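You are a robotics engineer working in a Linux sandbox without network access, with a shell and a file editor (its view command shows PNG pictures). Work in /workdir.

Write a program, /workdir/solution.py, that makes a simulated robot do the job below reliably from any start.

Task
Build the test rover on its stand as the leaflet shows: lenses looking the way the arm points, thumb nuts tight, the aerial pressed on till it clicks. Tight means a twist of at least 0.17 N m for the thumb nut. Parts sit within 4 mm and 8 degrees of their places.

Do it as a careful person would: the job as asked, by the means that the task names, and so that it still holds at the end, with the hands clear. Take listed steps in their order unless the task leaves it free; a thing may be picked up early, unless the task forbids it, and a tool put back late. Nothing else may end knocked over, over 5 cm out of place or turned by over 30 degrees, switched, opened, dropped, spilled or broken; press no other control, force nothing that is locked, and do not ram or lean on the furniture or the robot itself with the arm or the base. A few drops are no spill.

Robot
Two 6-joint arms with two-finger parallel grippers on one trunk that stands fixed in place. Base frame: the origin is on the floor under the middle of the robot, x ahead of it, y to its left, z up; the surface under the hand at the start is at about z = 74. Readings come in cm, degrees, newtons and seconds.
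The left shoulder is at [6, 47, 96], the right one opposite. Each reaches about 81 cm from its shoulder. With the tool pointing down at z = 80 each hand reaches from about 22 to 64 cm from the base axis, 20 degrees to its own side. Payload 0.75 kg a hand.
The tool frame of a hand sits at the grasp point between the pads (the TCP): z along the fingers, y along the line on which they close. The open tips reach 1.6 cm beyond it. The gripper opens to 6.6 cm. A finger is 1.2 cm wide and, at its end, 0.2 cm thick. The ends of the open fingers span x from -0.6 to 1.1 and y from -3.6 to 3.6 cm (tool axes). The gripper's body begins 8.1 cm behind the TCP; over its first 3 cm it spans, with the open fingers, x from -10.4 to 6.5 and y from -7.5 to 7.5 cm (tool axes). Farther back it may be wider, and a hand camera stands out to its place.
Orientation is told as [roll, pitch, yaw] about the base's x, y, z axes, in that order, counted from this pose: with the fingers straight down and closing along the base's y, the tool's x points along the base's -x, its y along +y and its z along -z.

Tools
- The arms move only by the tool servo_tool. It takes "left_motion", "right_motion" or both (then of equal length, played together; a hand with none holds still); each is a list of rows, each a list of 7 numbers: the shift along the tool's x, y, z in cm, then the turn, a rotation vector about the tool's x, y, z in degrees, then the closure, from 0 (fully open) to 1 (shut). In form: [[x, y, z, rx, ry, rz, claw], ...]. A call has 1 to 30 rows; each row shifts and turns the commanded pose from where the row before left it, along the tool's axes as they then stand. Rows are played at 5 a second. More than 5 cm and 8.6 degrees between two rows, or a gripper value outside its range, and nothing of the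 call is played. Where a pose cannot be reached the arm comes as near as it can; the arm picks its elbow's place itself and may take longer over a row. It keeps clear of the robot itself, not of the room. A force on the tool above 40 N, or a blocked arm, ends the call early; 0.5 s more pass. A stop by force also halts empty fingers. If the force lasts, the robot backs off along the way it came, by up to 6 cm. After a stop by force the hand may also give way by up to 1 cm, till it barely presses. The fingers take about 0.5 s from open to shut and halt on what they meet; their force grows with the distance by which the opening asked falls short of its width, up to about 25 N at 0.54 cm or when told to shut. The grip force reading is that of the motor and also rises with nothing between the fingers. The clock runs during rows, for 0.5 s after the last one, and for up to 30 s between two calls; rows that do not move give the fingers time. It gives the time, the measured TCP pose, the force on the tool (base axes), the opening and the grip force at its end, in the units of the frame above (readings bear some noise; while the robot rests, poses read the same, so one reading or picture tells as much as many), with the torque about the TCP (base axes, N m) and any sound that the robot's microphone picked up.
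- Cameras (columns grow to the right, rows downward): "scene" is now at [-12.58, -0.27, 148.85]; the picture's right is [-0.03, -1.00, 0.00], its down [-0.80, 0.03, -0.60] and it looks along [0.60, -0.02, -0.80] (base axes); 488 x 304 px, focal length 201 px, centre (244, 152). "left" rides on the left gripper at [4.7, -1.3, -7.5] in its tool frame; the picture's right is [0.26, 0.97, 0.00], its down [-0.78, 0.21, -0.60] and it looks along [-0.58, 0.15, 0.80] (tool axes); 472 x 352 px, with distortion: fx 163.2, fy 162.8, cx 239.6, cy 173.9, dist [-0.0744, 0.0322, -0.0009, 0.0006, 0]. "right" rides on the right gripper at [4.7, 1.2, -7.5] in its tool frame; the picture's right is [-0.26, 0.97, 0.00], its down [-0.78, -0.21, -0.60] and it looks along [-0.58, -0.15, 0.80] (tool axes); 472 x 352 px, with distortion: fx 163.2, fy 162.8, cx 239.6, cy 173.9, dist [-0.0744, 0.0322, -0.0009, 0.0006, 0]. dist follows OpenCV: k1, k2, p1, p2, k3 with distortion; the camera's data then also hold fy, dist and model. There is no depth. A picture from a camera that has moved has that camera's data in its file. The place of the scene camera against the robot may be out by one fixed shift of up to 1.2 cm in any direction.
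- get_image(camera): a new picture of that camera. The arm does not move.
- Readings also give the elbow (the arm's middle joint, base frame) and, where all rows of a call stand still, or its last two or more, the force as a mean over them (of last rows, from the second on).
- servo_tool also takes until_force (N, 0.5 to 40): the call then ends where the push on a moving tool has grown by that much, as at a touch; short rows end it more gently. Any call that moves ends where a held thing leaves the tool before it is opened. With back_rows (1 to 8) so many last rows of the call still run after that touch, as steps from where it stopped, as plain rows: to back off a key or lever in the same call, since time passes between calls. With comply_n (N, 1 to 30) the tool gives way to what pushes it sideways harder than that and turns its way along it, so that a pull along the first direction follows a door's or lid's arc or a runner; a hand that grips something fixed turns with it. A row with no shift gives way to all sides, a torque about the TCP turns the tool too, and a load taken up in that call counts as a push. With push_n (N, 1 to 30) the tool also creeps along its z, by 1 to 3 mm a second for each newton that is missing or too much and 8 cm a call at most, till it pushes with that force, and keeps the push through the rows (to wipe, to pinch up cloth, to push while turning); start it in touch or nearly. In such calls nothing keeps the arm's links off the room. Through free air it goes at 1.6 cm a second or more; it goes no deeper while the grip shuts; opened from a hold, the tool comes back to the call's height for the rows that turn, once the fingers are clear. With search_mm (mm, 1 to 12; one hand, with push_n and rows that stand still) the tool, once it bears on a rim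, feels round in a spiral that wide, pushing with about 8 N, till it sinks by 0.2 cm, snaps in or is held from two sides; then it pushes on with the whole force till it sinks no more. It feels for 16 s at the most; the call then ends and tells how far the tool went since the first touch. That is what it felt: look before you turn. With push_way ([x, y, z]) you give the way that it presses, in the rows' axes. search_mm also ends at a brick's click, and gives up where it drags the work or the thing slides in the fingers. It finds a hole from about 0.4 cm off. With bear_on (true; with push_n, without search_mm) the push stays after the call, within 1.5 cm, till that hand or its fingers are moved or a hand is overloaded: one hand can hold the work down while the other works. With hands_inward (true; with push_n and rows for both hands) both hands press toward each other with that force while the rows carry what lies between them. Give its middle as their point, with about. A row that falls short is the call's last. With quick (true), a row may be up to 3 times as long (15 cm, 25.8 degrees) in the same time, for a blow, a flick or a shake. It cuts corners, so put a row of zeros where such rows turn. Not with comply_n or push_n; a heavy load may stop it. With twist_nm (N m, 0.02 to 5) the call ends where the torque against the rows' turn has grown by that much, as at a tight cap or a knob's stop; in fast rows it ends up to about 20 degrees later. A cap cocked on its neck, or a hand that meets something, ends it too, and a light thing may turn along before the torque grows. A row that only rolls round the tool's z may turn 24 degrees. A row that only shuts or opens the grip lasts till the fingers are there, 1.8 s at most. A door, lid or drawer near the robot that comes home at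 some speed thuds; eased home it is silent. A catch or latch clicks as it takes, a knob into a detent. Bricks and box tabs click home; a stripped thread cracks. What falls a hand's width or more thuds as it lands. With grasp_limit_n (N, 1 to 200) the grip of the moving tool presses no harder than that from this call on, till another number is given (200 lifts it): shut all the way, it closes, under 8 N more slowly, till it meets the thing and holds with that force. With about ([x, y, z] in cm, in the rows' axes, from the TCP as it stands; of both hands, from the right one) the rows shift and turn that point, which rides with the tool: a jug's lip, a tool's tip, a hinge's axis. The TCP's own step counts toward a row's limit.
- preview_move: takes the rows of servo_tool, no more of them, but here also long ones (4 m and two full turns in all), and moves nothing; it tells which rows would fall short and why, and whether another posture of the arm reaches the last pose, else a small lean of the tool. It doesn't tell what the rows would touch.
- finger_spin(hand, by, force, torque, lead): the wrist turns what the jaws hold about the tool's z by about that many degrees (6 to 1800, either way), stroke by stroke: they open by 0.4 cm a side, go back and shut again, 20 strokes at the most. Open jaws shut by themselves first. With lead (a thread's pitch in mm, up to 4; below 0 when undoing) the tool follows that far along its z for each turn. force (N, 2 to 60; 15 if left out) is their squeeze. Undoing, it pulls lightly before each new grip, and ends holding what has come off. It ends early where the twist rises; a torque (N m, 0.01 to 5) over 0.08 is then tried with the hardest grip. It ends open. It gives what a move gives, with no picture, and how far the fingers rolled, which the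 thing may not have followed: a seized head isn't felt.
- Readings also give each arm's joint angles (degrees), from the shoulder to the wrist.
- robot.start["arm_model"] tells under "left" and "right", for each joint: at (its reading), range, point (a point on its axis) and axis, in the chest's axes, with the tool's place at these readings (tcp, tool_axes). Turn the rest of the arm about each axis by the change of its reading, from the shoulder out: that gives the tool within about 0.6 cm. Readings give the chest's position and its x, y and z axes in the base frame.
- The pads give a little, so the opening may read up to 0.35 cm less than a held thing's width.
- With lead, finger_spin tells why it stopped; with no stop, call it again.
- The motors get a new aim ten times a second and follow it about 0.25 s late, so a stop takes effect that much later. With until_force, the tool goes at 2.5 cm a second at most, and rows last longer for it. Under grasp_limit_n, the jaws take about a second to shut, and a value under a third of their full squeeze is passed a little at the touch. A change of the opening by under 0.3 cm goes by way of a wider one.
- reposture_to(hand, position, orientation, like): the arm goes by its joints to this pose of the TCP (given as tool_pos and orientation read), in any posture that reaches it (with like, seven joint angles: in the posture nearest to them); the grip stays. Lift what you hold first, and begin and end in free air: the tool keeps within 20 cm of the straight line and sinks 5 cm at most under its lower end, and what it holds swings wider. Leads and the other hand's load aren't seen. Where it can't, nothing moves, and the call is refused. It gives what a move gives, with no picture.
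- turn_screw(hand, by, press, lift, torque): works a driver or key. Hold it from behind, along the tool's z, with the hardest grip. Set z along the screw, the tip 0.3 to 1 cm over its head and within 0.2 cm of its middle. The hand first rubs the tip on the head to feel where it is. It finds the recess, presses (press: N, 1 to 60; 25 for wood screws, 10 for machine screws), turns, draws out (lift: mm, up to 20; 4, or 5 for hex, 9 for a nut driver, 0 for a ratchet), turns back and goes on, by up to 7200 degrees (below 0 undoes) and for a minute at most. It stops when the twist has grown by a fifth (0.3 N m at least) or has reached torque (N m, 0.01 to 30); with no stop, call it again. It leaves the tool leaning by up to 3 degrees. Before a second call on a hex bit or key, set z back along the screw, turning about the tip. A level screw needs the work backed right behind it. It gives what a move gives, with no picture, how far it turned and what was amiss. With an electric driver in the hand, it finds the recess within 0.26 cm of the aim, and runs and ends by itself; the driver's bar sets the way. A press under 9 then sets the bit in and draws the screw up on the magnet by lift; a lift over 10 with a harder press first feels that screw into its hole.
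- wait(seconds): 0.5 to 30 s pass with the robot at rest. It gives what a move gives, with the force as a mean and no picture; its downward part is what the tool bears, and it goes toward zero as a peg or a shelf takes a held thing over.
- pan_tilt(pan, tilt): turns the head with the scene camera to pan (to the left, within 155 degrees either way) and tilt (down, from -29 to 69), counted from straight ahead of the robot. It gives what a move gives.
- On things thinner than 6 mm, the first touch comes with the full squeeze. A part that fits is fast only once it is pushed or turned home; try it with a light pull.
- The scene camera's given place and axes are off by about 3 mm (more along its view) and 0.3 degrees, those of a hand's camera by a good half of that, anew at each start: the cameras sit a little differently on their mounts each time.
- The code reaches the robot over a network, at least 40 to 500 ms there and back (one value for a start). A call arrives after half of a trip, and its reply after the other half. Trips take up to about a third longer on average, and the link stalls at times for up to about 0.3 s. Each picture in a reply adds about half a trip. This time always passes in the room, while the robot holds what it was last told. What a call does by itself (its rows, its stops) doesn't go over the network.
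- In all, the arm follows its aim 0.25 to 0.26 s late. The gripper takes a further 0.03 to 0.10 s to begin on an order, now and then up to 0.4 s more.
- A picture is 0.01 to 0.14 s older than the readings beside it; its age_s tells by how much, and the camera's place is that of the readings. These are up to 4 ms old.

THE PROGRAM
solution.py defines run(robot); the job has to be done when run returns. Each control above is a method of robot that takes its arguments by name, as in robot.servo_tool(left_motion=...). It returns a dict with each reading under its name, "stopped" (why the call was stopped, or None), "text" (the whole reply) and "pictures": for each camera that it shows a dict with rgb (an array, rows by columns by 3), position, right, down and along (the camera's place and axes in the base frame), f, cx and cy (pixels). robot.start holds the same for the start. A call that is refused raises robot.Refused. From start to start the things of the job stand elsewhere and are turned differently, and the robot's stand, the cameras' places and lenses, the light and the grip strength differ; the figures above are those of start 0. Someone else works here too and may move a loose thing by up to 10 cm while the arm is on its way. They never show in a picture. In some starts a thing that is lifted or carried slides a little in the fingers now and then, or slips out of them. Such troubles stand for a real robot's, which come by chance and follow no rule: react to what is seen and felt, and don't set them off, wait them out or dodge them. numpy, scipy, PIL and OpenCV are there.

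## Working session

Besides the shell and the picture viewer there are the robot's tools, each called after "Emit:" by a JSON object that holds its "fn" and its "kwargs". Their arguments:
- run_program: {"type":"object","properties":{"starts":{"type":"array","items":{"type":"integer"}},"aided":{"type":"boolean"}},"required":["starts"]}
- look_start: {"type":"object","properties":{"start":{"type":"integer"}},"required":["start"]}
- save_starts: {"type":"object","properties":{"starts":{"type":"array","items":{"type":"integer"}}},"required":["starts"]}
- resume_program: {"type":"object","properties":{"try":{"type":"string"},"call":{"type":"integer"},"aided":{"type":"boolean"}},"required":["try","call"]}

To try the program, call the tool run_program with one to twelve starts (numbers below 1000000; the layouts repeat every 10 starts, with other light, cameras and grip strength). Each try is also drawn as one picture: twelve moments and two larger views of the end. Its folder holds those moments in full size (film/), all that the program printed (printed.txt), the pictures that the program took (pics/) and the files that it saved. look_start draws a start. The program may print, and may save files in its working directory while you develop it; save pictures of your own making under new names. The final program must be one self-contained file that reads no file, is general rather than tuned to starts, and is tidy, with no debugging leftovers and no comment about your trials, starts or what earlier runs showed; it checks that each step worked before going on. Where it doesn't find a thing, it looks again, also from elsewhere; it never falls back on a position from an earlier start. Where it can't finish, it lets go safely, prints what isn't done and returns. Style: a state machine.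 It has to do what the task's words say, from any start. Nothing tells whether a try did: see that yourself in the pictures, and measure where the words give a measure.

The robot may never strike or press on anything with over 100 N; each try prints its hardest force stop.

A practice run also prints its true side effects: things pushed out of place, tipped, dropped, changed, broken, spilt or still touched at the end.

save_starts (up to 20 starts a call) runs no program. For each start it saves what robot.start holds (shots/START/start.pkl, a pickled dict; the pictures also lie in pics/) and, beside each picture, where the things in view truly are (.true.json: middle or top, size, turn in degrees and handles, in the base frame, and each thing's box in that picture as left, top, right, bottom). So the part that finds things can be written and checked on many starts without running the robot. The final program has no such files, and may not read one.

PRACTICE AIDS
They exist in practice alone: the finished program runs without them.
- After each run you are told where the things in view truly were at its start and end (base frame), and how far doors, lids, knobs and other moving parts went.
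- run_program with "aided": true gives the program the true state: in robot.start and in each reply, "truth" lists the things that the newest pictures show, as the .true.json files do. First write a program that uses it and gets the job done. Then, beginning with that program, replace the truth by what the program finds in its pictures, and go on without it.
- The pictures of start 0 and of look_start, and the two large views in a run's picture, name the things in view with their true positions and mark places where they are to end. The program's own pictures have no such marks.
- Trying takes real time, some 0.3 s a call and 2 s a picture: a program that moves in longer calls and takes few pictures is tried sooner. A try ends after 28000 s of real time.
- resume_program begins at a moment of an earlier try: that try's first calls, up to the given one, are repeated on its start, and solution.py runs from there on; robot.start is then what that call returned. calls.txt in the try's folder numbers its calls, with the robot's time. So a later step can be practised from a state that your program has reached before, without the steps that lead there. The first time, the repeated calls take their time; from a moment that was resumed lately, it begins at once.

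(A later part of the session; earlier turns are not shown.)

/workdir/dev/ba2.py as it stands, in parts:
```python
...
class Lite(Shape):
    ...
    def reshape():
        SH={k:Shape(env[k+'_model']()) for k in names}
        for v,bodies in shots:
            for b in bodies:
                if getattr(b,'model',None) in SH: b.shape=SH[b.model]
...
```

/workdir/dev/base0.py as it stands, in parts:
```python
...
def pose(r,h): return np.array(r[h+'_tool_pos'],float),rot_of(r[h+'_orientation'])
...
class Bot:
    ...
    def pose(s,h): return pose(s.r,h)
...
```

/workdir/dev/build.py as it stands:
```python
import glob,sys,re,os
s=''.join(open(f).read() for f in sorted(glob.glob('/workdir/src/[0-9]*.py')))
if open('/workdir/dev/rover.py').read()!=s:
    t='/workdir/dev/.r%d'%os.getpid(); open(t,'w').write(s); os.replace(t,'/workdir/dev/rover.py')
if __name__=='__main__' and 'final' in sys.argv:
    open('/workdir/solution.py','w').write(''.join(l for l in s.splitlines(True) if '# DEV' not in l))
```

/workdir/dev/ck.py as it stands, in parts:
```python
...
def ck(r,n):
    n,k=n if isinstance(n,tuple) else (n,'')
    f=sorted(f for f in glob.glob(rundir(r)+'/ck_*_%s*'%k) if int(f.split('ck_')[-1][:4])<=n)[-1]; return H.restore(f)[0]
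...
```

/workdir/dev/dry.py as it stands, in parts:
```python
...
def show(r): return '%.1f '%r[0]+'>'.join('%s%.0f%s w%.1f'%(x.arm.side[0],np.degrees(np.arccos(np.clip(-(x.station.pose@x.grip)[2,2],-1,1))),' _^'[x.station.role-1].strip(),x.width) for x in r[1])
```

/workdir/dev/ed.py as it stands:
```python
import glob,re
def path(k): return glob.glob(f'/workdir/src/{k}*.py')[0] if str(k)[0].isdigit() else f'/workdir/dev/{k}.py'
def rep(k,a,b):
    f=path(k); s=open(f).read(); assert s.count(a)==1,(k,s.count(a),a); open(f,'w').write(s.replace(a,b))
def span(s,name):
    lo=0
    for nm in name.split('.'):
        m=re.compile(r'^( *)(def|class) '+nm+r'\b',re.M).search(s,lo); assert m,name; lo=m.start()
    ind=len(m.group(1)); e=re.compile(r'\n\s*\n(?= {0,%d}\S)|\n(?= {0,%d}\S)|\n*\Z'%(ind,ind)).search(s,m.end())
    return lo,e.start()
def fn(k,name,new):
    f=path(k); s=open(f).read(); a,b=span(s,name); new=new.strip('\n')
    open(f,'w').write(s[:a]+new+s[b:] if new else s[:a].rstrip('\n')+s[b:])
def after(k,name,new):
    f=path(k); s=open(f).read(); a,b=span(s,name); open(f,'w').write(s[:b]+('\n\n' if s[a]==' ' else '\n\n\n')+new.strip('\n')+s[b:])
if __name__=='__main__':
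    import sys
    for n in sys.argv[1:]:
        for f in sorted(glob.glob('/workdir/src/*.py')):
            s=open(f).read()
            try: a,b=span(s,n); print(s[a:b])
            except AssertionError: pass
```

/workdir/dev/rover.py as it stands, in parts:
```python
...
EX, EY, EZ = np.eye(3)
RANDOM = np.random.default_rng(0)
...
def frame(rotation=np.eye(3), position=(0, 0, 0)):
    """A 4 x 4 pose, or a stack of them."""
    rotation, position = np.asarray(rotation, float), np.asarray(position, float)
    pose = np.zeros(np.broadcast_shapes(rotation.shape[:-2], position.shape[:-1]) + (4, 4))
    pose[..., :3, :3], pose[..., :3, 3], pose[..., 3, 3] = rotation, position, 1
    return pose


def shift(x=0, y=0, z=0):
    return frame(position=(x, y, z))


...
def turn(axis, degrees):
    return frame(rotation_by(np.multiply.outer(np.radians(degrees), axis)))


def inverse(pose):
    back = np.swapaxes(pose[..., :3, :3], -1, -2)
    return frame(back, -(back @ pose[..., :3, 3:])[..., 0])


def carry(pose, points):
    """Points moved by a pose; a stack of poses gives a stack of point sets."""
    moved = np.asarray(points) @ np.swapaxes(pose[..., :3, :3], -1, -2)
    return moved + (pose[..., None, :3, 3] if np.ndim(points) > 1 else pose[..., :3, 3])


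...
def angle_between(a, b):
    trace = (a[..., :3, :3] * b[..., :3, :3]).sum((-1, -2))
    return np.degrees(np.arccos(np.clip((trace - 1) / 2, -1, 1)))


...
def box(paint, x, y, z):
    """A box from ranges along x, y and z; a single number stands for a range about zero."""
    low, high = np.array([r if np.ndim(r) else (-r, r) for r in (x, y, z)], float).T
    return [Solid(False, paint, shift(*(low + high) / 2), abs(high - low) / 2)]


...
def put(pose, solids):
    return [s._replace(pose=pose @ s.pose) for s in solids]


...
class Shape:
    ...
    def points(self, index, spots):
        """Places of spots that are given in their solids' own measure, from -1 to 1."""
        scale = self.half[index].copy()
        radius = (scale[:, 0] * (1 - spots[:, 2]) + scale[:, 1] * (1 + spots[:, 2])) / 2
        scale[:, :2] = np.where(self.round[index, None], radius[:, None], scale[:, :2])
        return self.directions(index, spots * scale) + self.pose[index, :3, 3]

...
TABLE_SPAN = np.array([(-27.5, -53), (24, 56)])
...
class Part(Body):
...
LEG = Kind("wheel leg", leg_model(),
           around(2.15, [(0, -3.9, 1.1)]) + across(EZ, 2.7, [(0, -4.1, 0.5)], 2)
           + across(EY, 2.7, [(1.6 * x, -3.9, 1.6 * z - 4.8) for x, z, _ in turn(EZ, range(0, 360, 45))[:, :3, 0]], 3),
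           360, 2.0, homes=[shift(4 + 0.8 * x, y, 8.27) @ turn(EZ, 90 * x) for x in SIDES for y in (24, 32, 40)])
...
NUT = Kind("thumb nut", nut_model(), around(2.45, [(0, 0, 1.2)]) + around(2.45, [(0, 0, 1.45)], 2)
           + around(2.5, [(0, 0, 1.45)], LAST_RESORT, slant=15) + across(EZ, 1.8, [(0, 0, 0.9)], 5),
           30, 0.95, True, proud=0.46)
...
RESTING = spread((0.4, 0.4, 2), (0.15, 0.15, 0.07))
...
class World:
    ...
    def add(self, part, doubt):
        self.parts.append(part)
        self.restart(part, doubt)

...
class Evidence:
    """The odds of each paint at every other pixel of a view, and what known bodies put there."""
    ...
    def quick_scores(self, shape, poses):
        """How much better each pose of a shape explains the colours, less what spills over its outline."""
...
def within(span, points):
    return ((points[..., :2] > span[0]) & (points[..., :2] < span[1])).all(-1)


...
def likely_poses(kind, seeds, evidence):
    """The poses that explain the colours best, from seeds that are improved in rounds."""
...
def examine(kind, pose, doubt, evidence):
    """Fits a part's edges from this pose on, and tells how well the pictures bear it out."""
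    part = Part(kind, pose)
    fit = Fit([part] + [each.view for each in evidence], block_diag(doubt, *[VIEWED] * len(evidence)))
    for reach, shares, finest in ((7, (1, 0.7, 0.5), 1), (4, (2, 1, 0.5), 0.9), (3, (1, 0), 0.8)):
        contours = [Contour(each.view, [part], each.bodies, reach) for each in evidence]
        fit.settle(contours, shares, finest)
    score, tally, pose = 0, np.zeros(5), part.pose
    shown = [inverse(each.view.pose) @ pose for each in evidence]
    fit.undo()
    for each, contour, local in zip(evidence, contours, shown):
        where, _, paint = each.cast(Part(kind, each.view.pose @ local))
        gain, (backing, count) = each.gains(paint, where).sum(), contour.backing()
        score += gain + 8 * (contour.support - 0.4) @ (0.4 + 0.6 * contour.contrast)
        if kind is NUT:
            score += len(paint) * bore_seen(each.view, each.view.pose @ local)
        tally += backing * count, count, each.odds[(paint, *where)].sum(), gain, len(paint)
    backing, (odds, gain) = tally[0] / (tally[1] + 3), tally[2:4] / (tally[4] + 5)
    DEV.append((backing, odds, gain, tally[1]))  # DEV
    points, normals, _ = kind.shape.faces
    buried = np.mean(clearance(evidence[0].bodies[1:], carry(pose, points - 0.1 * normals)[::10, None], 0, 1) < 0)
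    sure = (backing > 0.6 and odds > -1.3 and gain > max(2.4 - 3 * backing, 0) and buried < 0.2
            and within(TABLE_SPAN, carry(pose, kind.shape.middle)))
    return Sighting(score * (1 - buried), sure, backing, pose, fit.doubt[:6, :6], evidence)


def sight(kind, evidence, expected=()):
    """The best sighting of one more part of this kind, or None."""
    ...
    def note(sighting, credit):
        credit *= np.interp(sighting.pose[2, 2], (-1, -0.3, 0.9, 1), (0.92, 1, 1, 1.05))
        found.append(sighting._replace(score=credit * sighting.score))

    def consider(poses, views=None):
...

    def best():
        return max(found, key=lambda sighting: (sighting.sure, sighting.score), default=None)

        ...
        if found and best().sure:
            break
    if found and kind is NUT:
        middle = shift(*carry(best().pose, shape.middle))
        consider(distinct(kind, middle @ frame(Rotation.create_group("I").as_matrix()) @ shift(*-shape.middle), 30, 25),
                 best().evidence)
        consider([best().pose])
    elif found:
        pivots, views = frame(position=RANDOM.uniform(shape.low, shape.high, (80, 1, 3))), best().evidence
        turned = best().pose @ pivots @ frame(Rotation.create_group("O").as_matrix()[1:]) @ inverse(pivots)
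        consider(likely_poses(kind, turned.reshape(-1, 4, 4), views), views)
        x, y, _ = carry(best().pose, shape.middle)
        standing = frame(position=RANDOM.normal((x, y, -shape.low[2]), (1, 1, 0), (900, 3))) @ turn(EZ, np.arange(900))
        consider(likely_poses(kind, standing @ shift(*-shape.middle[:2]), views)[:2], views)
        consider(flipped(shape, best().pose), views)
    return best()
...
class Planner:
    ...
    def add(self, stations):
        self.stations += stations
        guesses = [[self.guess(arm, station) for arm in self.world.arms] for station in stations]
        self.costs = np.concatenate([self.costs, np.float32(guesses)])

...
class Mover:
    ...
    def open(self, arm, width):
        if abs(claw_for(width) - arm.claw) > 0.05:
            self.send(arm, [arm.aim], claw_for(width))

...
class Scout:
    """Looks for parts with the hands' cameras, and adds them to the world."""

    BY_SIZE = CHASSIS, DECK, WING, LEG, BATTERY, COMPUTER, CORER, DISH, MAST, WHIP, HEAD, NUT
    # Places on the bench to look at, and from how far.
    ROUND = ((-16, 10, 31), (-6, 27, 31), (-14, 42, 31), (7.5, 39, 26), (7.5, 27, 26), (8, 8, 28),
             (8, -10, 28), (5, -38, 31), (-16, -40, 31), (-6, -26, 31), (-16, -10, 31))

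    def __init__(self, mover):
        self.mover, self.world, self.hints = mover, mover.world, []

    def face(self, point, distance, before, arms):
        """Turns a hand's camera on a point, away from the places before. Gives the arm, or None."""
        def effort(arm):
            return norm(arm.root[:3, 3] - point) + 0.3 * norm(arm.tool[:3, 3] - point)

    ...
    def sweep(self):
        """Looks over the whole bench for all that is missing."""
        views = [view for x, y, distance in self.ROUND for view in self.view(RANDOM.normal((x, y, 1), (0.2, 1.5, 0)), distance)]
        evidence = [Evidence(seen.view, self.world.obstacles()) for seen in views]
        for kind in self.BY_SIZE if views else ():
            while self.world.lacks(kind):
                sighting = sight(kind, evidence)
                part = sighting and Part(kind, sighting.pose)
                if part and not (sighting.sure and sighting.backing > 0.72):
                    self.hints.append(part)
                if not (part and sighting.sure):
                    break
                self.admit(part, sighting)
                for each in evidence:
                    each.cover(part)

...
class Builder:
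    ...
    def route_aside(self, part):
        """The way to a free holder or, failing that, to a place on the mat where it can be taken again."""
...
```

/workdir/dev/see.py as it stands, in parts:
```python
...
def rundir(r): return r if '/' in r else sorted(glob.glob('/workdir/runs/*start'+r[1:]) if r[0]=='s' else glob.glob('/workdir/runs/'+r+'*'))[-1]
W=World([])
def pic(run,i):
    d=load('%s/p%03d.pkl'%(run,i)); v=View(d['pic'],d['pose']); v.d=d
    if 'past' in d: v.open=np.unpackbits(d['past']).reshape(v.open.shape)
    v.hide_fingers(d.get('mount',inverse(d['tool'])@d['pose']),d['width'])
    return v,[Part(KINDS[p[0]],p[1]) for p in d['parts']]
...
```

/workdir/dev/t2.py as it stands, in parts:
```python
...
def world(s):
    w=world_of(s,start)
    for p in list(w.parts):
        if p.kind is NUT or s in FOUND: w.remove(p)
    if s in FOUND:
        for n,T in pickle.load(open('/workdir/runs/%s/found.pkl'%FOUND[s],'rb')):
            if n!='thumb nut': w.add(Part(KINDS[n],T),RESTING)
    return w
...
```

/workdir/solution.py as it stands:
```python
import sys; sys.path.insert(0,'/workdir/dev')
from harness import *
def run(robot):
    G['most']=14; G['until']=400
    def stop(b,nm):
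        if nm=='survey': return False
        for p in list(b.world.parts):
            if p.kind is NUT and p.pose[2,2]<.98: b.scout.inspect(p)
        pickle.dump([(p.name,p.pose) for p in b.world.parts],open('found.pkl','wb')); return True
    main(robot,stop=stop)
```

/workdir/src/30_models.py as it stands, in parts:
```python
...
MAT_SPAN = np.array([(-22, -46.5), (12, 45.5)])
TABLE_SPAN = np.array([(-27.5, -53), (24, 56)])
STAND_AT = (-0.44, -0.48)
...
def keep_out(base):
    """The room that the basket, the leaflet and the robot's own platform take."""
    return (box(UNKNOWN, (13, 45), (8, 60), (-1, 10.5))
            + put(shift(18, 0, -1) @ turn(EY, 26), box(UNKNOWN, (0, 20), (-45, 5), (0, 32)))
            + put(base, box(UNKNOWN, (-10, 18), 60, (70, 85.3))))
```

View /workdir/tmp/a.png

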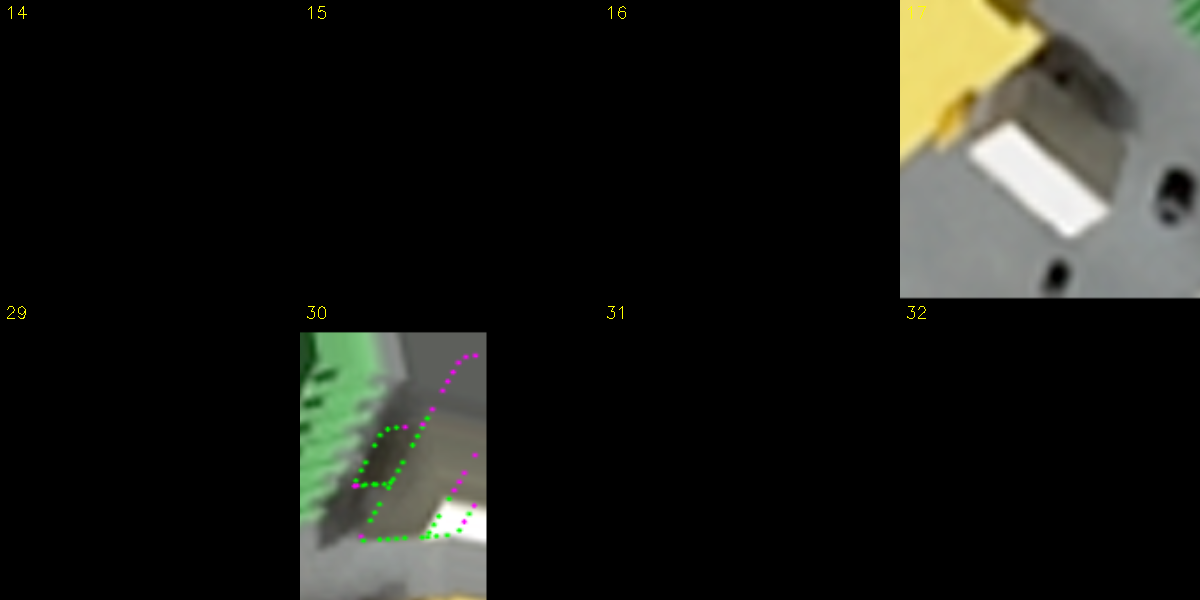

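```bash
cd /workdir/dev; cat > /tmp/e.py <<'E'
from ed import *
rep('30','(24, 56)])','(19, 56)])')
rep('30','''    return (box(UNKNOWN, (13, 45), (8, 60), (-1, 10.5))
            + put(shift(18, 0, -1) @ turn(EY, 26), box(UNKNOWN, (0, 20), (-45, 5), (0, 32)))''','''    return (box(UNKNOWN, (13.4, 45), (8, 60), (-1, 6.5)) + box(UNKNOWN, (17.5, 45), (8, 60), (-1, 10.5))
            + put(shift(18, 0, -1) @ turn(EY, 26), box(UNKNOWN, (0, 20), (-60, 5), (0, 32)))''')
rep('65','''    sure = (backing > 0.6 and odds > -1.3 and gain > max(2.4 - 3 * backing, 0) and buried < 0.2
            and within(TABLE_SPAN, carry(pose, kind.shape.middle)))
''','''    sure = backing > 0.6 and odds > -1.3 and gain > max(2.4 - 3 * backing, 0) and buried < 0.2
''')
rep('65','''        found.append(sighting._replace(score=credit * sighting.score))
''','''        on_table = within(TABLE_SPAN, carry(sighting.pose, shape.middle))
        found.append(sighting._replace(score=credit * sighting.score * on_table, sure=sighting.sure and on_table))
''')
rep('78','''    ROUND = ((-16, 10, 31), (-6, 27, 31), (-14, 42, 31), (7.5, 39, 26), (7.5, 27, 26), (8, 8, 28),
             (8, -10, 28), (5, -38, 31), (-16, -40, 31), (-6, -26, 31), (-16, -10, 31))
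''','''    ROUND = ((-21, 16, 31), (-21, 40, 31), (-8, 45, 31), (7.5, 39, 26), (7.5, 27, 26), (-8, 22, 31), (8, 8, 28),
             (-10, 2, 31), (-21, -10, 31), (-8, -22, 31), (8, -10, 28), (6, -38, 31), (-8, -45, 31), (-21, -38, 31))
''')
rep('78','sighting.backing > 0.72):','sighting.backing > (0.9 if kind is NUT else 0.7)):')
E
./py /tmp/e.py; ./py build.py; cat > t4.py <<'E'
from see import *
from ck import ck,why
from dry import show
run=rundir('037_start110'); ims=[]
for ids in ((14,15),(15,16),(14,15,16,17),range(3,14),range(18,29)):
    ev=[]
    for i in ids:
        v,parts=pic(run,i); _,parts=pic(run,14); ev.append(Evidence(v,W.fixed+W.beyond[:3]+parts))
    for k in range(3): r=sight(LEG,ev); print(np.round(r[:3],2),carry(r.pose,LEG.shape.middle).round(1),r.pose[2,2].round(2),end=' | ')
    print()
    if len(ids)==4: keep=r
b=ck('037_start110',72); p=Part(LEG,keep.pose); b.world.add(p,RESTING)
pickle.dump([(p.name,p.pose) for p in b.world.parts],open(run+'/found.pkl','wb'))
print(show(b.route_aside(p)))
E
./py t4.py
```

```text
[1785.04    1.      0.92] [10.8 38.9  4.7] 0.77 | [1033.54    0.      0.55] [11.7 37.   3.3] 0.73 | [1770.36    1.      0.92] [10.9 38.9  4.7] 0.77 | 
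[683.08   0.     0.62] [11.2 35.8  2.4] -0.28 | [1016.76    0.      0.76] [11.2 38.5  4.1] 0.57 | [1846.64    1.      0.93] [10.8 38.8  4.7] 0.76 | 
[1022.79    0.      0.56] [ 7.5 36.4  1.9] 0.07 | [1159.46    0.      0.59] [ 7.4 35.7  2.2] 0.06 | [1155.35    0.      0.47] [ 7.1 36.6  2.2] 0.06 | 
[1307.19    1.      0.6 ] [ 7.8 36.2  2.2] 0.07 | [1191.76    1.      0.62] [ 7.5 36.   2.8] -0.26 | [1320.65    0.      0.5 ] [ 7.6 35.7  1.9] 0.28 | 
[854.85   0.     0.51] [ 7.7 38.3  2.2] 0.07 | [897.73   1.     0.62] [10.4 35.1  2.1] -0.61 | [1610.24    1.      0.87] [10.9 38.9  4.7] 0.78 | 
inf 
```

```bash
cd /workdir/dev; cat > /tmp/e.py <<'E'
from ed import *
rep('65','''        pivots, views = frame(position=RANDOM.uniform(shape.low, shape.high, (80, 1, 3))), best().evidence
        turned = best().pose @ pivots @ frame(Rotation.create_group("O").as_matrix()[1:]) @ inverse(pivots)
        consider(likely_poses(kind, turned.reshape(-1, 4, 4), views), views)
''','''        views, (points, _, paints) = best().evidence, shape.faces
        turn_about(RANDOM.uniform(shape.low, shape.high, (80, 3)), Rotation.create_group("O")[1:])
        for paint in np.unique(paints):
            if best().backing < 0.8:
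                turn_about([points[paints == paint].mean(0)], Rotation.random(1200, RANDOM))
''')
rep('65','''    def best():
''','''    def turn_about(points, rotations):
        """Considers poses that leave one piece of the part where the best sighting has it."""
        pivots, views = frame(position=points)[:, None], best().evidence
        turned = best().pose @ pivots @ frame(rotations.as_matrix()) @ inverse(pivots)
        consider(likely_poses(kind, turned.reshape(-1, 4, 4), views), views)

    def best():
''')
E
./py /tmp/e.py; ./py build.py; sed -i 's/if len(ids)==4: keep=r/if r.backing>.85: keep=r/' t4.py; echo "why(b.world,p)" >> t4.py; time ./py t4.py; ./py ed.py leg_model
```

```text
[1785.04    1.      0.92] [10.8 38.9  4.7] 0.77 | [1768.85    1.      0.91] [10.9 38.9  4.7] 0.77 | [94.29  1.    0.62] [ 3.4 28.6  1.9] -0.24 | 
[786.22   1.     0.63] [10.8 36.   2.1] -0.68 | [1840.36    1.      0.93] [10.8 38.8  4.7] 0.76 | [677.17   1.     0.61] [ 7.6 35.5  2.2] 0.06 | 
[2624.79    1.      0.93] [10.9 38.9  4.7] 0.76 | [1261.14    1.      0.67] [11.1 38.8  2. ] -0.64 | [2227.34    1.      0.72] [10.9 38.9  4.7] 0.75 | 
[1219.13    1.      0.62] [ 7.1 37.2  2.3] 0.29 | [1164.11    1.      0.6 ] [11.5 38.1  3.9] 0.74 | [236.79   1.     0.65] [ 5.7 26.2  3.6] 0.15 | 
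[900.6    0.     0.54] [ 7.2 37.5  1.8] 0.44 | [906.13   0.     0.43] [ 6.9 37.4  2.3] -0.03 | [977.11   0.     0.59] [ 7.9 38.8  2.2] -0.31 | 
def leg_model():
    hub = shift(0, 0, -4.82) @ turn(EX, 90)
    return (box(METAL, 0.49, 0.49, (-1.99, 0)) + box(METAL, 0.71, (-7 / 2, 0.44), (0, 0.46))
            + at(0, -3.90, rod(GOLD, 1.07, (-0.82, 1.87))) + box(METAL, 0.61, (-2.23, -1.85), (-5.36, 0))
            + put(hub, rod(BLACK, 2.91, (2.54, 5.24)) + rod(METAL, 0.37, (2, 3))))Traceback (most recent call last):
  File "/workdir/dev/t4.py", line 12, in <module>
    b=ck('037_start110',72); p=Part(LEG,keep.pose); b.world.add(p,RESTING)
                                        ^^^^
NameError: name 'keep' is not defined

real	0m38.818s
user	0m37.893s
sys	0m0.912s
```

```bash
cd /workdir/dev; cat > t4.py <<'E'
from see import *
run=rundir('037_start110'); T=shift(10.85,38.9,4.7)@turn(EZ,-7)@turn(EY,41)@shift(*-LEG.shape.middle)
def evs(ids):
    _,parts=pic(run,14); return [Evidence(pic(run,i)[0],W.fixed+W.beyond[:3]+parts) for i in ids]
T=examine(LEG,T,LOOSE,evs((14,15,16))).pose; np.save('/tmp/T.npy',T)
old=rover.likely_poses
def lp(kind,seeds,ev):
    r=old(kind,seeds,ev); q=lambda P:sum(e.quick_scores(kind.shape,P) for e in ev)
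    near=(angle_between(seeds,T)<30)&(norm(carry(seeds,LEG.shape.middle)-carry(T,LEG.shape.middle),axis=1)<2); sc=q(seeds)
    print('  n',len(seeds),'near',near.sum(),'rank',[int((sc>x).sum()) for x in np.sort(sc[near])[::-1][:3]],'true %.0f'%q(T[None])[0],'got',q(r).round(),angle_between(r,T).round()); return r
rover.likely_poses=lp
for ids in ((15,16),range(3,14)):
    ev=evs(ids)
    for k in range(2): r=sight(LEG,ev); print(np.round(r[:3],2))
E
./py t4.py
```

```text
  n 6000 near 6 rank [45, 269, 332] true 72 got [84. 83. 82. 81.] [103. 177.  68. 163.]
  n 6000 near 4 rank [179, 542, 1234] true 72 got [95. 89. 89. 83.] [102. 159.  77.  29.]
  n 3085 near 0 rank [] true 72 got [20. 17. 16. 13.] [ 48. 167.  84. 163.]
  n 1840 near 80 rank [8, 8, 8] true 72 got [90. 90. 81. 73.] [ 36.  92. 132.  93.]
  n 1200 near 7 rank [11, 19, 20] true 72 got [85. 72. 64. 60.] [34. 37. 81. 83.]
  n 1200 near 9 rank [36, 57, 120] true 72 got [101.  91.  87.  84.] [ 95. 130. 166.  80.]
  n 1200 near 3 rank [12, 14, 36] true 72 got [82. 77. 75. 74.] [ 30. 162. 114.  49.]
  n 900 near 0 rank [] true 72 got [48. 42. 42. 40.] [ 39. 114. 147.  59.]
[1018.23    1.      0.72]
  n 6000 near 2 rank [19, 1174] true 72 got [90. 88. 84. 81.] [ 91. 179.  77. 158.]
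  n 6000 near 4 rank [119, 174, 260] true 72 got [93. 86. 83. 80.] [ 87. 166. 151. 119.]
  n 3411 near 0 rank [] true 72 got [15. 14. 14. 14.] [ 65. 171. 167.  70.]
  n 1840 near 0 rank [] true 72 got [87. 87. 81. 79.] [149. 168.  74. 114.]
  n 1200 near 0 rank [] true 72 got [89. 84. 77. 74.] [120. 162. 164. 151.]
  n 1200 near 5 rank [15, 130, 162] true 72 got [91. 91. 90. 85.] [98. 27. 89. 95.]
  n 1200 near 3 rank [0, 76, 149] true 72 got [94. 85. 80. 64.] [116. 172.  31.  40.]
  n 900 near 0 rank [] true 72 got [71. 58. 55. 51.] [149. 103.  37. 112.]
[1102.95    1.      0.71]
  n 5995 near 0 rank [] true 44 got [94. 83. 80. 74.] [139. 107. 157. 148.]
  n 5995 near 0 rank [] true 44 got [93. 91. 77. 77.] [124. 176. 178. 121.]
  n 5397 near 0 rank [] true 44 got [50. 40. 55. 34.] [146.  89.  99. 129.]
  n 1840 near 0 rank [] true 52 got [108.  95.  86.  81.] [127. 167.  81. 105.]
  n 1200 near 0 rank [] true 52 got [99. 85. 77. 75.] [132. 152. 146. 143.]
  n 1200 near 11 rank [158, 265, 339] true 52 got [104. 100. 100.  97.] [157. 111. 122. 128.]
  n 1200 near 0 rank [] true 52 got [91. 83. 75. 71.] [155. 120. 119. 165.]
  n 900 near 0 rank [] true 52 got [36. 37. 30. 20.] [ 60. 114. 174.  53.]
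[1397.61    1.      0.62]
  n 5995 near 0 rank [] true 44 got [90. 88. 87. 67.] [ 84. 159. 158. 145.]
  n 5995 near 0 rank [] true 44 got [86. 80. 90. 70.] [154. 176. 142. 148.]
  n 5403 near 0 rank [] true 44 got [75. 61. 65. 42.] [168.  97.  64. 144.]
  n 1840 near 0 rank [] true 52 got [87. 85. 91. 78.] [136. 176.  87. 164.]
  n 1200 near 0 rank [] true 52 got [96. 88. 85. 65.] [158. 164. 162. 179.]
  n 1200 near 6 rank [273, 460, 525] true 52 got [103.  99.  98.  97.] [131. 125. 178. 120.]
  n 1200 near 0 rank [] true 52 got [98. 78. 69. 65.] [138. 134. 146. 164.]
  n 900 near 0 rank [] true 52 got [73. 46. 40. 31.] [ 74. 110.  22.  65.]
[1403.34    0.      0.55]
```

```bash
cd /workdir; wc -l src/*; ls dev runs | head -150; cat dev/t4.py
```

```text
   110 src/10_geometry.py
   258 src/20_shapes.py
   136 src/30_models.py
   254 src/40_vision.py
   162 src/50_arm.py
   123 src/55_parts.py
   190 src/60_world.py
   278 src/65_find.py
   303 src/70_plan.py
   216 src/75_move.py
    93 src/78_scout.py
   448 src/80_build.py
  2571 total
dev:
__pycache__
ba.py
ba2.py
base0.py
build.py
ck.py
col.py
dbg.py
dry.py
dv.py
ed.py
em.py
fr.py
fr2.py
geo.py
harness.py
ins.py
l2
last.sh
lg
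mont.py
mv.py
oldadjust.py
plot.py
py
refit.py
reinit.py
rover.py
see.py
sets.py
sf.py
sm
t1.py
t2.py
t3.py
t4.py
tf.py
top.py
up.py

runs:
002_start0
003_start0
004_start0
005_start0
007_start1
009_start43
009_start58
010_start43
010_start58
011_start0
011_start1
011_start43
012_start0
013_start1
014_start0
014_start1
014_start2
014_start4
014_start5
014_start7
015_start1
015_start2
016_start1
017_start0
017_start1
017_start2
017_start3
017_start4
017_start5
017_start6
017_start7
017_start8
017_start9
018_start10
018_start14
018_start15
018_start16
018_start19
019_start11
019_start12
020_start0
021_start0
021_start7
022_start0
022_start7
023_start0
024_start0
025_start0
026_start0
027_start0
027_start4
027_start9
028_start101
028_start102
028_start103
028_start107
029_start103
030_start103
031_start103
032_start103
033_start100
033_start104
033_start105
033_start106
034_start101
034_start105
034_start106
034_start16
035_start101
035_start105
035_start106
035_start16
036_start100
036_start104
036_start105
036_start106
037_start110
037_start111
037_start112
037_start113
037_start114
037_start115
037_start117
037_start118
from see import *
run=rundir('037_start110'); T=shift(10.85,38.9,4.7)@turn(EZ,-7)@turn(EY,41)@shift(*-LEG.shape.middle)
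def evs(ids):
    _,parts=pic(run,14); return [Evidence(pic(run,i)[0],W.fixed+W.beyond[:3]+parts) for i in ids]
T=examine(LEG,T,LOOSE,evs((14,15,16))).pose; np.save('/tmp/T.npy',T)
old=rover.likely_poses
def lp(kind,seeds,ev):
    r=old(kind,seeds,ev); q=lambda P:sum(e.quick_scores(kind.shape,P) for e in ev)
    near=(angle_between(seeds,T)<30)&(norm(carry(seeds,LEG.shape.middle)-carry(T,LEG.shape.middle),axis=1)<2); sc=q(seeds)
    print('  n',len(seeds),'near',near.sum(),'rank',[int((sc>x).sum()) for x in np.sort(sc[near])[::-1][:3]],'true %.0f'%q(T[None])[0],'got',q(r).round(),angle_between(r,T).round()); return r
rover.likely_poses=lp
for ids in ((15,16),range(3,14)):
    ev=evs(ids)
    for k in range(2): r=sight(LEG,ev); print(np.round(r[:3],2))
```

```bash
cd /workdir; cat src/65_find*
```

```text
# ---------------------------------------------------------------- finding things

# For each paint, as logarithms against the mat: brightness, red less green, yellow less blue;
# then the scatter of the brightness, and that of the colour along and across its own hue.
TINTS = np.array([
    (0, 0.1, 0.2, 1.5, 1, 1), (-0.05, 0, 0, 0.3, 0.025, 0.02), (0.42, 0.05, 0.11, 0.2, 0.025, 0.025),
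    (0.4, 0.07, 0.13, 0.4, 0.04, 0.025), (0.4, 0.06, 0.09, 0.45, 0.035, 0.025), (-1, 0.06, 0.09, 0.6, 0.045, 0.03),
    (0.15, 0.25, 1.1, 0.5, 0.5, 0.06), (0.2, 0.21, 1.1, 0.5, 0.35, 0.06), (0, 0.58, 1, 0.6, 0.45, 0.12),
    (-0.5, 1.15, 0.7, 0.45, 0.35, 0.1), (-0.35, -0.7, 0.28, 0.45, 0.32, 0.07), (-0.1, -0.3, -0.6, 0.4, 0.3, 0.06),
    (-0.25, -0.1, -0.5, 0.5, 0.38, 0.05), (-0.1, 0.11, 0.21, 0.4, 0.15, 0.04), (-0.35, 0.065, 0.1, 0.2, 0.03, 0.025)])
GREY = np.array([0.055, 0.1])
LOOSE, VIEWED = spread(5, 0.35), spread(0.2, 0.15)
Sighting = namedtuple("Sighting", "score sure backing pose doubt evidence")


def find_bench(picture, bodies):
    """The pose of the robot's base on the bench, from the yellow stand in the scene camera's picture."""
    camera = camera_pose(picture)
    view, found = View(picture, camera), []
    _, red, yellow = np.moveaxis(view.tones, -1, 0)
    _, _, stats, middles = cv2.connectedComponentsWithStats(np.uint8((yellow > 0.2) & (abs(red) < 0.4 * yellow)))
    for ray in view.rays(middles[1 + np.argsort(-stats[1:, 4])[:4]]):
        stand = camera[:3, 3] + ray * (MAT_HEIGHT + 4 - camera[2, 3]) / ray[2]
        for _ in range(3):
            view.pose = shift(*STAND_AT, 4) @ shift(*-stand) @ camera
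            Fit([view], spread((0.3, 0.3, 2), (2, 3, 1))).run(Contour(view, bodies, (), 1, 6))
            contour = Fit([view], spread((0.1, 0.1, 1), 1)).run(Contour(view, bodies, (), 1, 6))
            found.append((contour.backing()[0] + contour.backing(bodies[1])[0], camera @ inverse(view.pose)))
        backing, bench = max(found, key=lambda pair: pair[0])
        if backing > 1.1:
            return inverse(frame((upright(bench[:3, 2]) @ bench)[:3, :3], bench[:3, 3]))
    return None


class Evidence:
    """The odds of each paint at every other pixel of a view, and what known bodies put there."""

    def __init__(self, view, bodies):
        self.view, self.bodies = view, []
        self.rays = view.rays(np.moveaxis(np.mgrid[:view.size[1]:2, :view.size[0]:2][::-1], 0, -1) + 0.5)
        self.depth = np.where(view.open[::2, ::2], np.inf, 0)
        self.paint = np.full(self.depth.shape, UNKNOWN)
        for body in bodies:
            self.cover(body)
        light = np.log(cv2.resize(np.float32(view.rgb), self.depth.shape[::-1], interpolation=cv2.INTER_AREA) + 10)
        tint, plain = light @ MIX.T, np.isin(self.paint, (MAT, TABLE, WHITE))
        tint -= np.median(np.vstack([tint[0, :1], tint[plain] - TINTS[self.paint[plain], :3]]), axis=0)
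        odds = []
        for mean, scatter in TINTS.reshape(-1, 2, 3):
            a, b = unit(mean[1:] - GREY)
            off = (tint - np.float32(mean)) @ np.float32(np.array([EX, (0, a, -b), (0, b, a)]) / scatter)
            odds.append((1 + (off * off).sum(-1) / 7) ** -5 / np.float32(scatter.prod()))
        self.odds = np.log(odds / np.max(odds, axis=0) + 0.03)
        self.odds[UNKNOWN] = -0.7
        # Slate is what black looks like where it faces the light.
        self.odds[SLATE] = np.maximum(self.odds[SLATE], self.odds[BLACK] - 0.1)

    def cast(self, body):
        """The pixels at which a body would show, with its depths and paints there."""
        sight = body.centre - self.view.centre
        room = sight @ sight - body.shape.radius ** 2
        rows, columns = np.nonzero((self.rays @ sight > np.sqrt(abs(room))) | (room < 0))
        scene = Scene([body], self.view.centre)
        depth, met = scene.cast(self.rays[rows, columns])
        front = depth < self.depth[rows, columns]
        return (rows[front], columns[front]), depth[front], scene.paint[met[front]]

    def cover(self, body):
        where, depth, paint = self.cast(body)
        self.depth[where], self.paint[where] = depth, paint
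        self.bodies.append(body)

    def gains(self, paint, where):
        return self.odds[(paint, *where)] - self.odds[(self.paint[where], *where)]

    def quick_scores(self, shape, poses):
        """How much better each pose of a shape explains the colours, less what spills over its outline."""
        directions, points, paints, areas = shape.sights
        local = np.float32(inverse(self.view.pose) @ poses)
        sight = np.einsum("ni,nij->nj", carry(local, shape.middle), local[:, :3, :3])
        nearest = (sight @ directions.T).argmin(1)
        x, y, z = (local[:, :3, :3] @ points[nearest] + local[:, :3, 3:]).swapaxes(0, 1)
        where = tuple(np.clip((v / np.maximum(z, 0.1) * self.view.focal + middle + 0.5) / 2, 0, size - 1).astype(int)
                      for v, middle, size in zip((y, x), self.view.middle[::-1].tolist(), self.depth.shape))
        gains = self.gains(paints[nearest], where) * (np.sqrt(x * x + y * y + z * z) < self.depth[where] + 0.3)
        return (gains[:, :60].mean(1) - 0.8 * np.maximum(gains[:, 60:], 0).mean(1)) * areas[nearest]

    def seeds(self, kind, count):
        """Poses in which a part would show its paints at pixels that nothing explains yet."""
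        shape, pixels = kind.shape, tuple(np.indices(self.depth.shape))
        points, _, paints = shape.faces
        own, ground = np.unique(paints), self.view.centre[:2] - self.rays[..., :2] * (self.view.centre[2] - 2) / self.rays[..., 2:]
        near = within(TABLE_SPAN, ground) & (self.rays[..., 2] < -0.3)
        odd = np.array([cv2.erode(np.uint8(near & (self.depth > 0) & (self.gains(paint, pixels) > 0.6)), np.ones((2, 2)))
                        for paint in own])
        if not odd.any():
            return np.zeros((0, 4, 4))
        blobs = cv2.connectedComponents(odd.reshape(-1, odd.shape[2]))[1][odd.reshape(-1, odd.shape[2]) > 0]
        paint, rows, columns = np.nonzero(odd)
        weights = np.bincount(blobs)[blobs] ** -0.3 * self.gains(own[paint], (rows, columns)) ** 2
        weights /= np.bincount(paint, weights)[paint]
        chosen = RANDOM.choice(len(blobs), count, p=weights / weights.sum())
        spots = np.array([RANDOM.choice(points[paints == each], count) for each in own])[paint[chosen], range(count)]
        beds, chances = shape.beds
        lying, manner = beds[RANDOM.choice(len(beds), count, p=chances)], RANDOM.random(count)
        lying[manner < 0.3] = shift(z=-shape.low[2])
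        lying[manner > 0.8] = screw(RANDOM.normal((0, 0, 0, 0, 0, 4), (0.5, 0.5, 0, 0, 0, 3), (count, 6))[manner > 0.8]) @ lying[manner > 0.8]
        poses = frame(position=np.outer(RANDOM.random(count) < 0.3, -EZ)) @ turn(EZ, RANDOM.uniform(0, 360, count)) @ lying
        spots, rays = (poses @ np.c_[spots, np.ones(count)][..., None])[:, :3, 0], self.rays[rows[chosen], columns[chosen]]
        return frame(position=self.view.centre - spots + rays * (spots - self.view.centre)[:, 2:] / rays[:, 2:]) @ poses


def within(span, points):
    return ((points[..., :2] > span[0]) & (points[..., :2] < span[1])).all(-1)


def ground_under(points):
    return np.where(within(MAT_SPAN, points), 0, -1)


def distinct(kind, poses, count, degrees=35):
    """The first so many poses that differ from those before them."""
    centres, left, chosen = carry(poses, kind.shape.middle), np.ones(len(poses), bool), []
    while left.any() and len(chosen) < count:
        chosen.append(left.argmax())
        angles = angle_between((poses[chosen[-1]] @ kind.twins)[:, None], poses).min(0)
        left &= (angles > degrees) | (norm(centres - centres[chosen[-1]], axis=1) > kind.shape.radius / 2)
    return poses[chosen]


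def flipped(shape, pose):
    middle = shape.faces[0].mean(0)
    return pose @ shift(*middle) @ turn(np.eye(3), 180) @ shift(*-middle)


def likely_poses(kind, seeds, evidence):
    """The poses that explain the colours best, from seeds that are improved in rounds."""
    shape = kind.shape

    def scores(poses):
        corners = carry(poses, shape.hull[:25])
        gaps = (corners[..., 2] - ground_under(corners)).min(1)
        total = sum(each.quick_scores(shape, poses) for each in evidence)
        return total - abs(total) * np.interp(gaps, (-2, -0.3, 0.3, 1.5, 12), (1, 0, 0, 0.1, 0.2))

    if not len(seeds):
        return seeds
    poses = seeds[np.argsort(-scores(seeds))[:600]]
    for size, count in ((1, 24), (0.8, 20), (0.6, 16), (0.5, 12), (0.35, 10), (0.25, 8), (0.15, 8)):
        poses = distinct(kind, poses, count)
        twists = size * RANDOM.normal(0, (0.12, 0.12, 0.25, 0.6, 0.6, 0.3), (len(poses), 50, 6))
        twists[:, 0], twists[:, :20, (0, 1, 5)] = 0, 0
        centres = frame(position=carry(poses, shape.middle))[:, None]
        tries = centres @ screw(twists) @ inverse(centres) @ poses[:, None]
        merits = scores(tries.reshape(-1, 4, 4)).reshape(len(poses), -1)
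        poses = tries[range(len(poses)), merits.argmax(1)][np.argsort(-merits.max(1))]
    return distinct(kind, poses, 4)


def at_rest(kind, pose):
    """The pose near this one in which the part sits in its holder or lies flat, if there is one."""
    centre = carry(pose, kind.shape.middle)
    for home in kind.homes:
        homes = home @ kind.twins
        if norm(carry(home, kind.shape.middle) - centre) < 1 and angle_between(homes, pose).min() < 47:
            return homes[angle_between(homes, pose).argmin()]
    beds, chances = kind.shape.beds
    ups = beds[:, 2, :3] @ pose[:3, :3].T
    for up in ups[(chances > 0.02) & (ups[:, 2] > 0.96)]:
        flat = shift(*centre) @ upright(up) @ shift(*-centre) @ pose
        points = carry(flat, kind.shape.edges)
        lowest, levels = points[:, 2].min(), ground_under(points[points[:, 2] < points[:, 2].min() + 0.1])
        if abs(lowest - levels.max()) < 0.7 and np.mean(levels == levels.max()) > 0.5:
            return shift(z=levels.max() - lowest) @ flat
    return None


def bore_seen(view, pose):
    """From -1 to 1, how well a dark spot shows where a nut's bore would. Its outline is much alike from all sides."""
    facing = unit(view.centre - pose[:3, 3]) @ pose[:3, 2]
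    ring = np.vstack([np.zeros(3), 0.58 * turn(EZ, range(0, 360, 45))[:, :3, 0]]) + 1.8 * (facing > 0) * EZ
    middle, *tones = cv2.remap(view.tones, np.float32([view.project(carry(pose, ring))[0]]), None, cv2.INTER_LINEAR)[0, :, 0]
    return np.clip((sorted(tones)[2] - middle) / 0.05 - 0.4, -1, 1) * np.interp(abs(facing), (0.35, 0.7), (0, 1))


def examine(kind, pose, doubt, evidence):
    """Fits a part's edges from this pose on, and tells how well the pictures bear it out."""
    part = Part(kind, pose)
    fit = Fit([part] + [each.view for each in evidence], block_diag(doubt, *[VIEWED] * len(evidence)))
    for reach, shares, finest in ((7, (1, 0.7, 0.5), 1), (4, (2, 1, 0.5), 0.9), (3, (1, 0), 0.8)):
        contours = [Contour(each.view, [part], each.bodies, reach) for each in evidence]
        fit.settle(contours, shares, finest)
    score, tally, pose = 0, np.zeros(5), part.pose
    shown = [inverse(each.view.pose) @ pose for each in evidence]
    fit.undo()
    for each, contour, local in zip(evidence, contours, shown):
        where, _, paint = each.cast(Part(kind, each.view.pose @ local))
        gain, (backing, count) = each.gains(paint, where).sum(), contour.backing()
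        score += gain + 8 * (contour.support - 0.4) @ (0.4 + 0.6 * contour.contrast)
        if kind is NUT:
            score += len(paint) * bore_seen(each.view, each.view.pose @ local)
        tally += backing * count, count, each.odds[(paint, *where)].sum(), gain, len(paint)
    backing, (odds, gain) = tally[0] / (tally[1] + 3), tally[2:4] / (tally[4] + 5)
    DEV.append((backing, odds, gain, tally[1]))  # DEV
    points, normals, _ = kind.shape.faces
    buried = np.mean(clearance(evidence[0].bodies[1:], carry(pose, points - 0.1 * normals)[::10, None], 0, 1) < 0)
    sure = backing > 0.6 and odds > -1.3 and gain > max(2.4 - 3 * backing, 0) and buried < 0.2
    return Sighting(score * (1 - buried), sure, backing, pose, fit.doubt[:6, :6], evidence)


def sight(kind, evidence, expected=()):
    """The best sighting of one more part of this kind, or None."""
    found, shape = [], kind.shape

    def clearest(pose):
        merits = [each.quick_scores(shape, pose[None])[0] / norm(each.view.centre - pose[:3, 3]) for each in evidence]
        return [evidence[n] for n in np.argsort(merits)[-3:] if merits[n] > 0]

    def note(sighting, credit):
        credit *= np.interp(sighting.pose[2, 2], (-1, -0.3, 0.9, 1), (0.92, 1, 1, 1.05))
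        on_table = within(TABLE_SPAN, carry(sighting.pose, shape.middle))
        found.append(sighting._replace(score=credit * sighting.score * on_table, sure=sighting.sure and on_table))

    def consider(poses, views=None):
        for pose in poses:
            some = views or clearest(pose)
            if some:
                note(examine(kind, pose, LOOSE, some), 0.92)
                rest = at_rest(kind, found[-1].pose)
                if rest is not None:
                    note(examine(kind, rest, RESTING, some), 1)

    def turn_about(points, rotations):
        """Considers poses that leave one piece of the part where the best sighting has it."""
        pivots, views = frame(position=points)[:, None], best().evidence
        turned = best().pose @ pivots @ frame(rotations.as_matrix()) @ inverse(pivots)
        consider(likely_poses(kind, turned.reshape(-1, 4, 4), views), views)

    def best():
        return max(found, key=lambda sighting: (sighting.sure, sighting.score), default=None)

    for home, some in zip(kind.homes, map(clearest, kind.homes)):
        sighting = some and examine(kind, home, RESTING, some)
        if sighting and sighting.sure:
            note(sighting, 1.05)
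            if sighting.backing > 0.75:
                return sighting
    consider(expected)
    if kind.round:
        spots = np.mgrid[tuple(slice(*ends, 0.5) for ends in TABLE_SPAN.T)].reshape(2, -1).T
        poses = frame(position=np.c_[spots, ground_under(spots)])
        consider(distinct(kind, poses[np.argsort(-sum(each.quick_scores(shape, poses) for each in evidence))], 4))
    for again in range(3):
        seeds = np.concatenate([each.seeds(kind, 6000 // len(evidence)) for each in evidence])
        for sighting in found if again == 2 else ():
            seeds = seeds[norm(carry(seeds, shape.middle) - carry(sighting.pose, shape.middle), axis=1) > 5]
        consider(likely_poses(kind, seeds, evidence))
        if found and best().sure:
            break
    if found and kind is NUT:
        middle = shift(*carry(best().pose, shape.middle))
        consider(distinct(kind, middle @ frame(Rotation.create_group("I").as_matrix()) @ shift(*-shape.middle), 30, 25),
                 best().evidence)
        consider([best().pose])
    elif found:
        views, (points, _, paints) = best().evidence, shape.faces
        turn_about(RANDOM.uniform(shape.low, shape.high, (80, 3)), Rotation.create_group("O")[1:])
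        for paint in np.unique(paints):
            if best().backing < 0.8:
                turn_about([points[paints == paint].mean(0)], Rotation.random(1200, RANDOM))
        x, y, _ = carry(best().pose, shape.middle)
        standing = frame(position=RANDOM.normal((x, y, -shape.low[2]), (1, 1, 0), (900, 3))) @ turn(EZ, np.arange(900))
        consider(likely_poses(kind, standing @ shift(*-shape.middle[:2]), views)[:2], views)
        consider(flipped(shape, best().pose), views)
    return best()
DEV = []  # DEV
```

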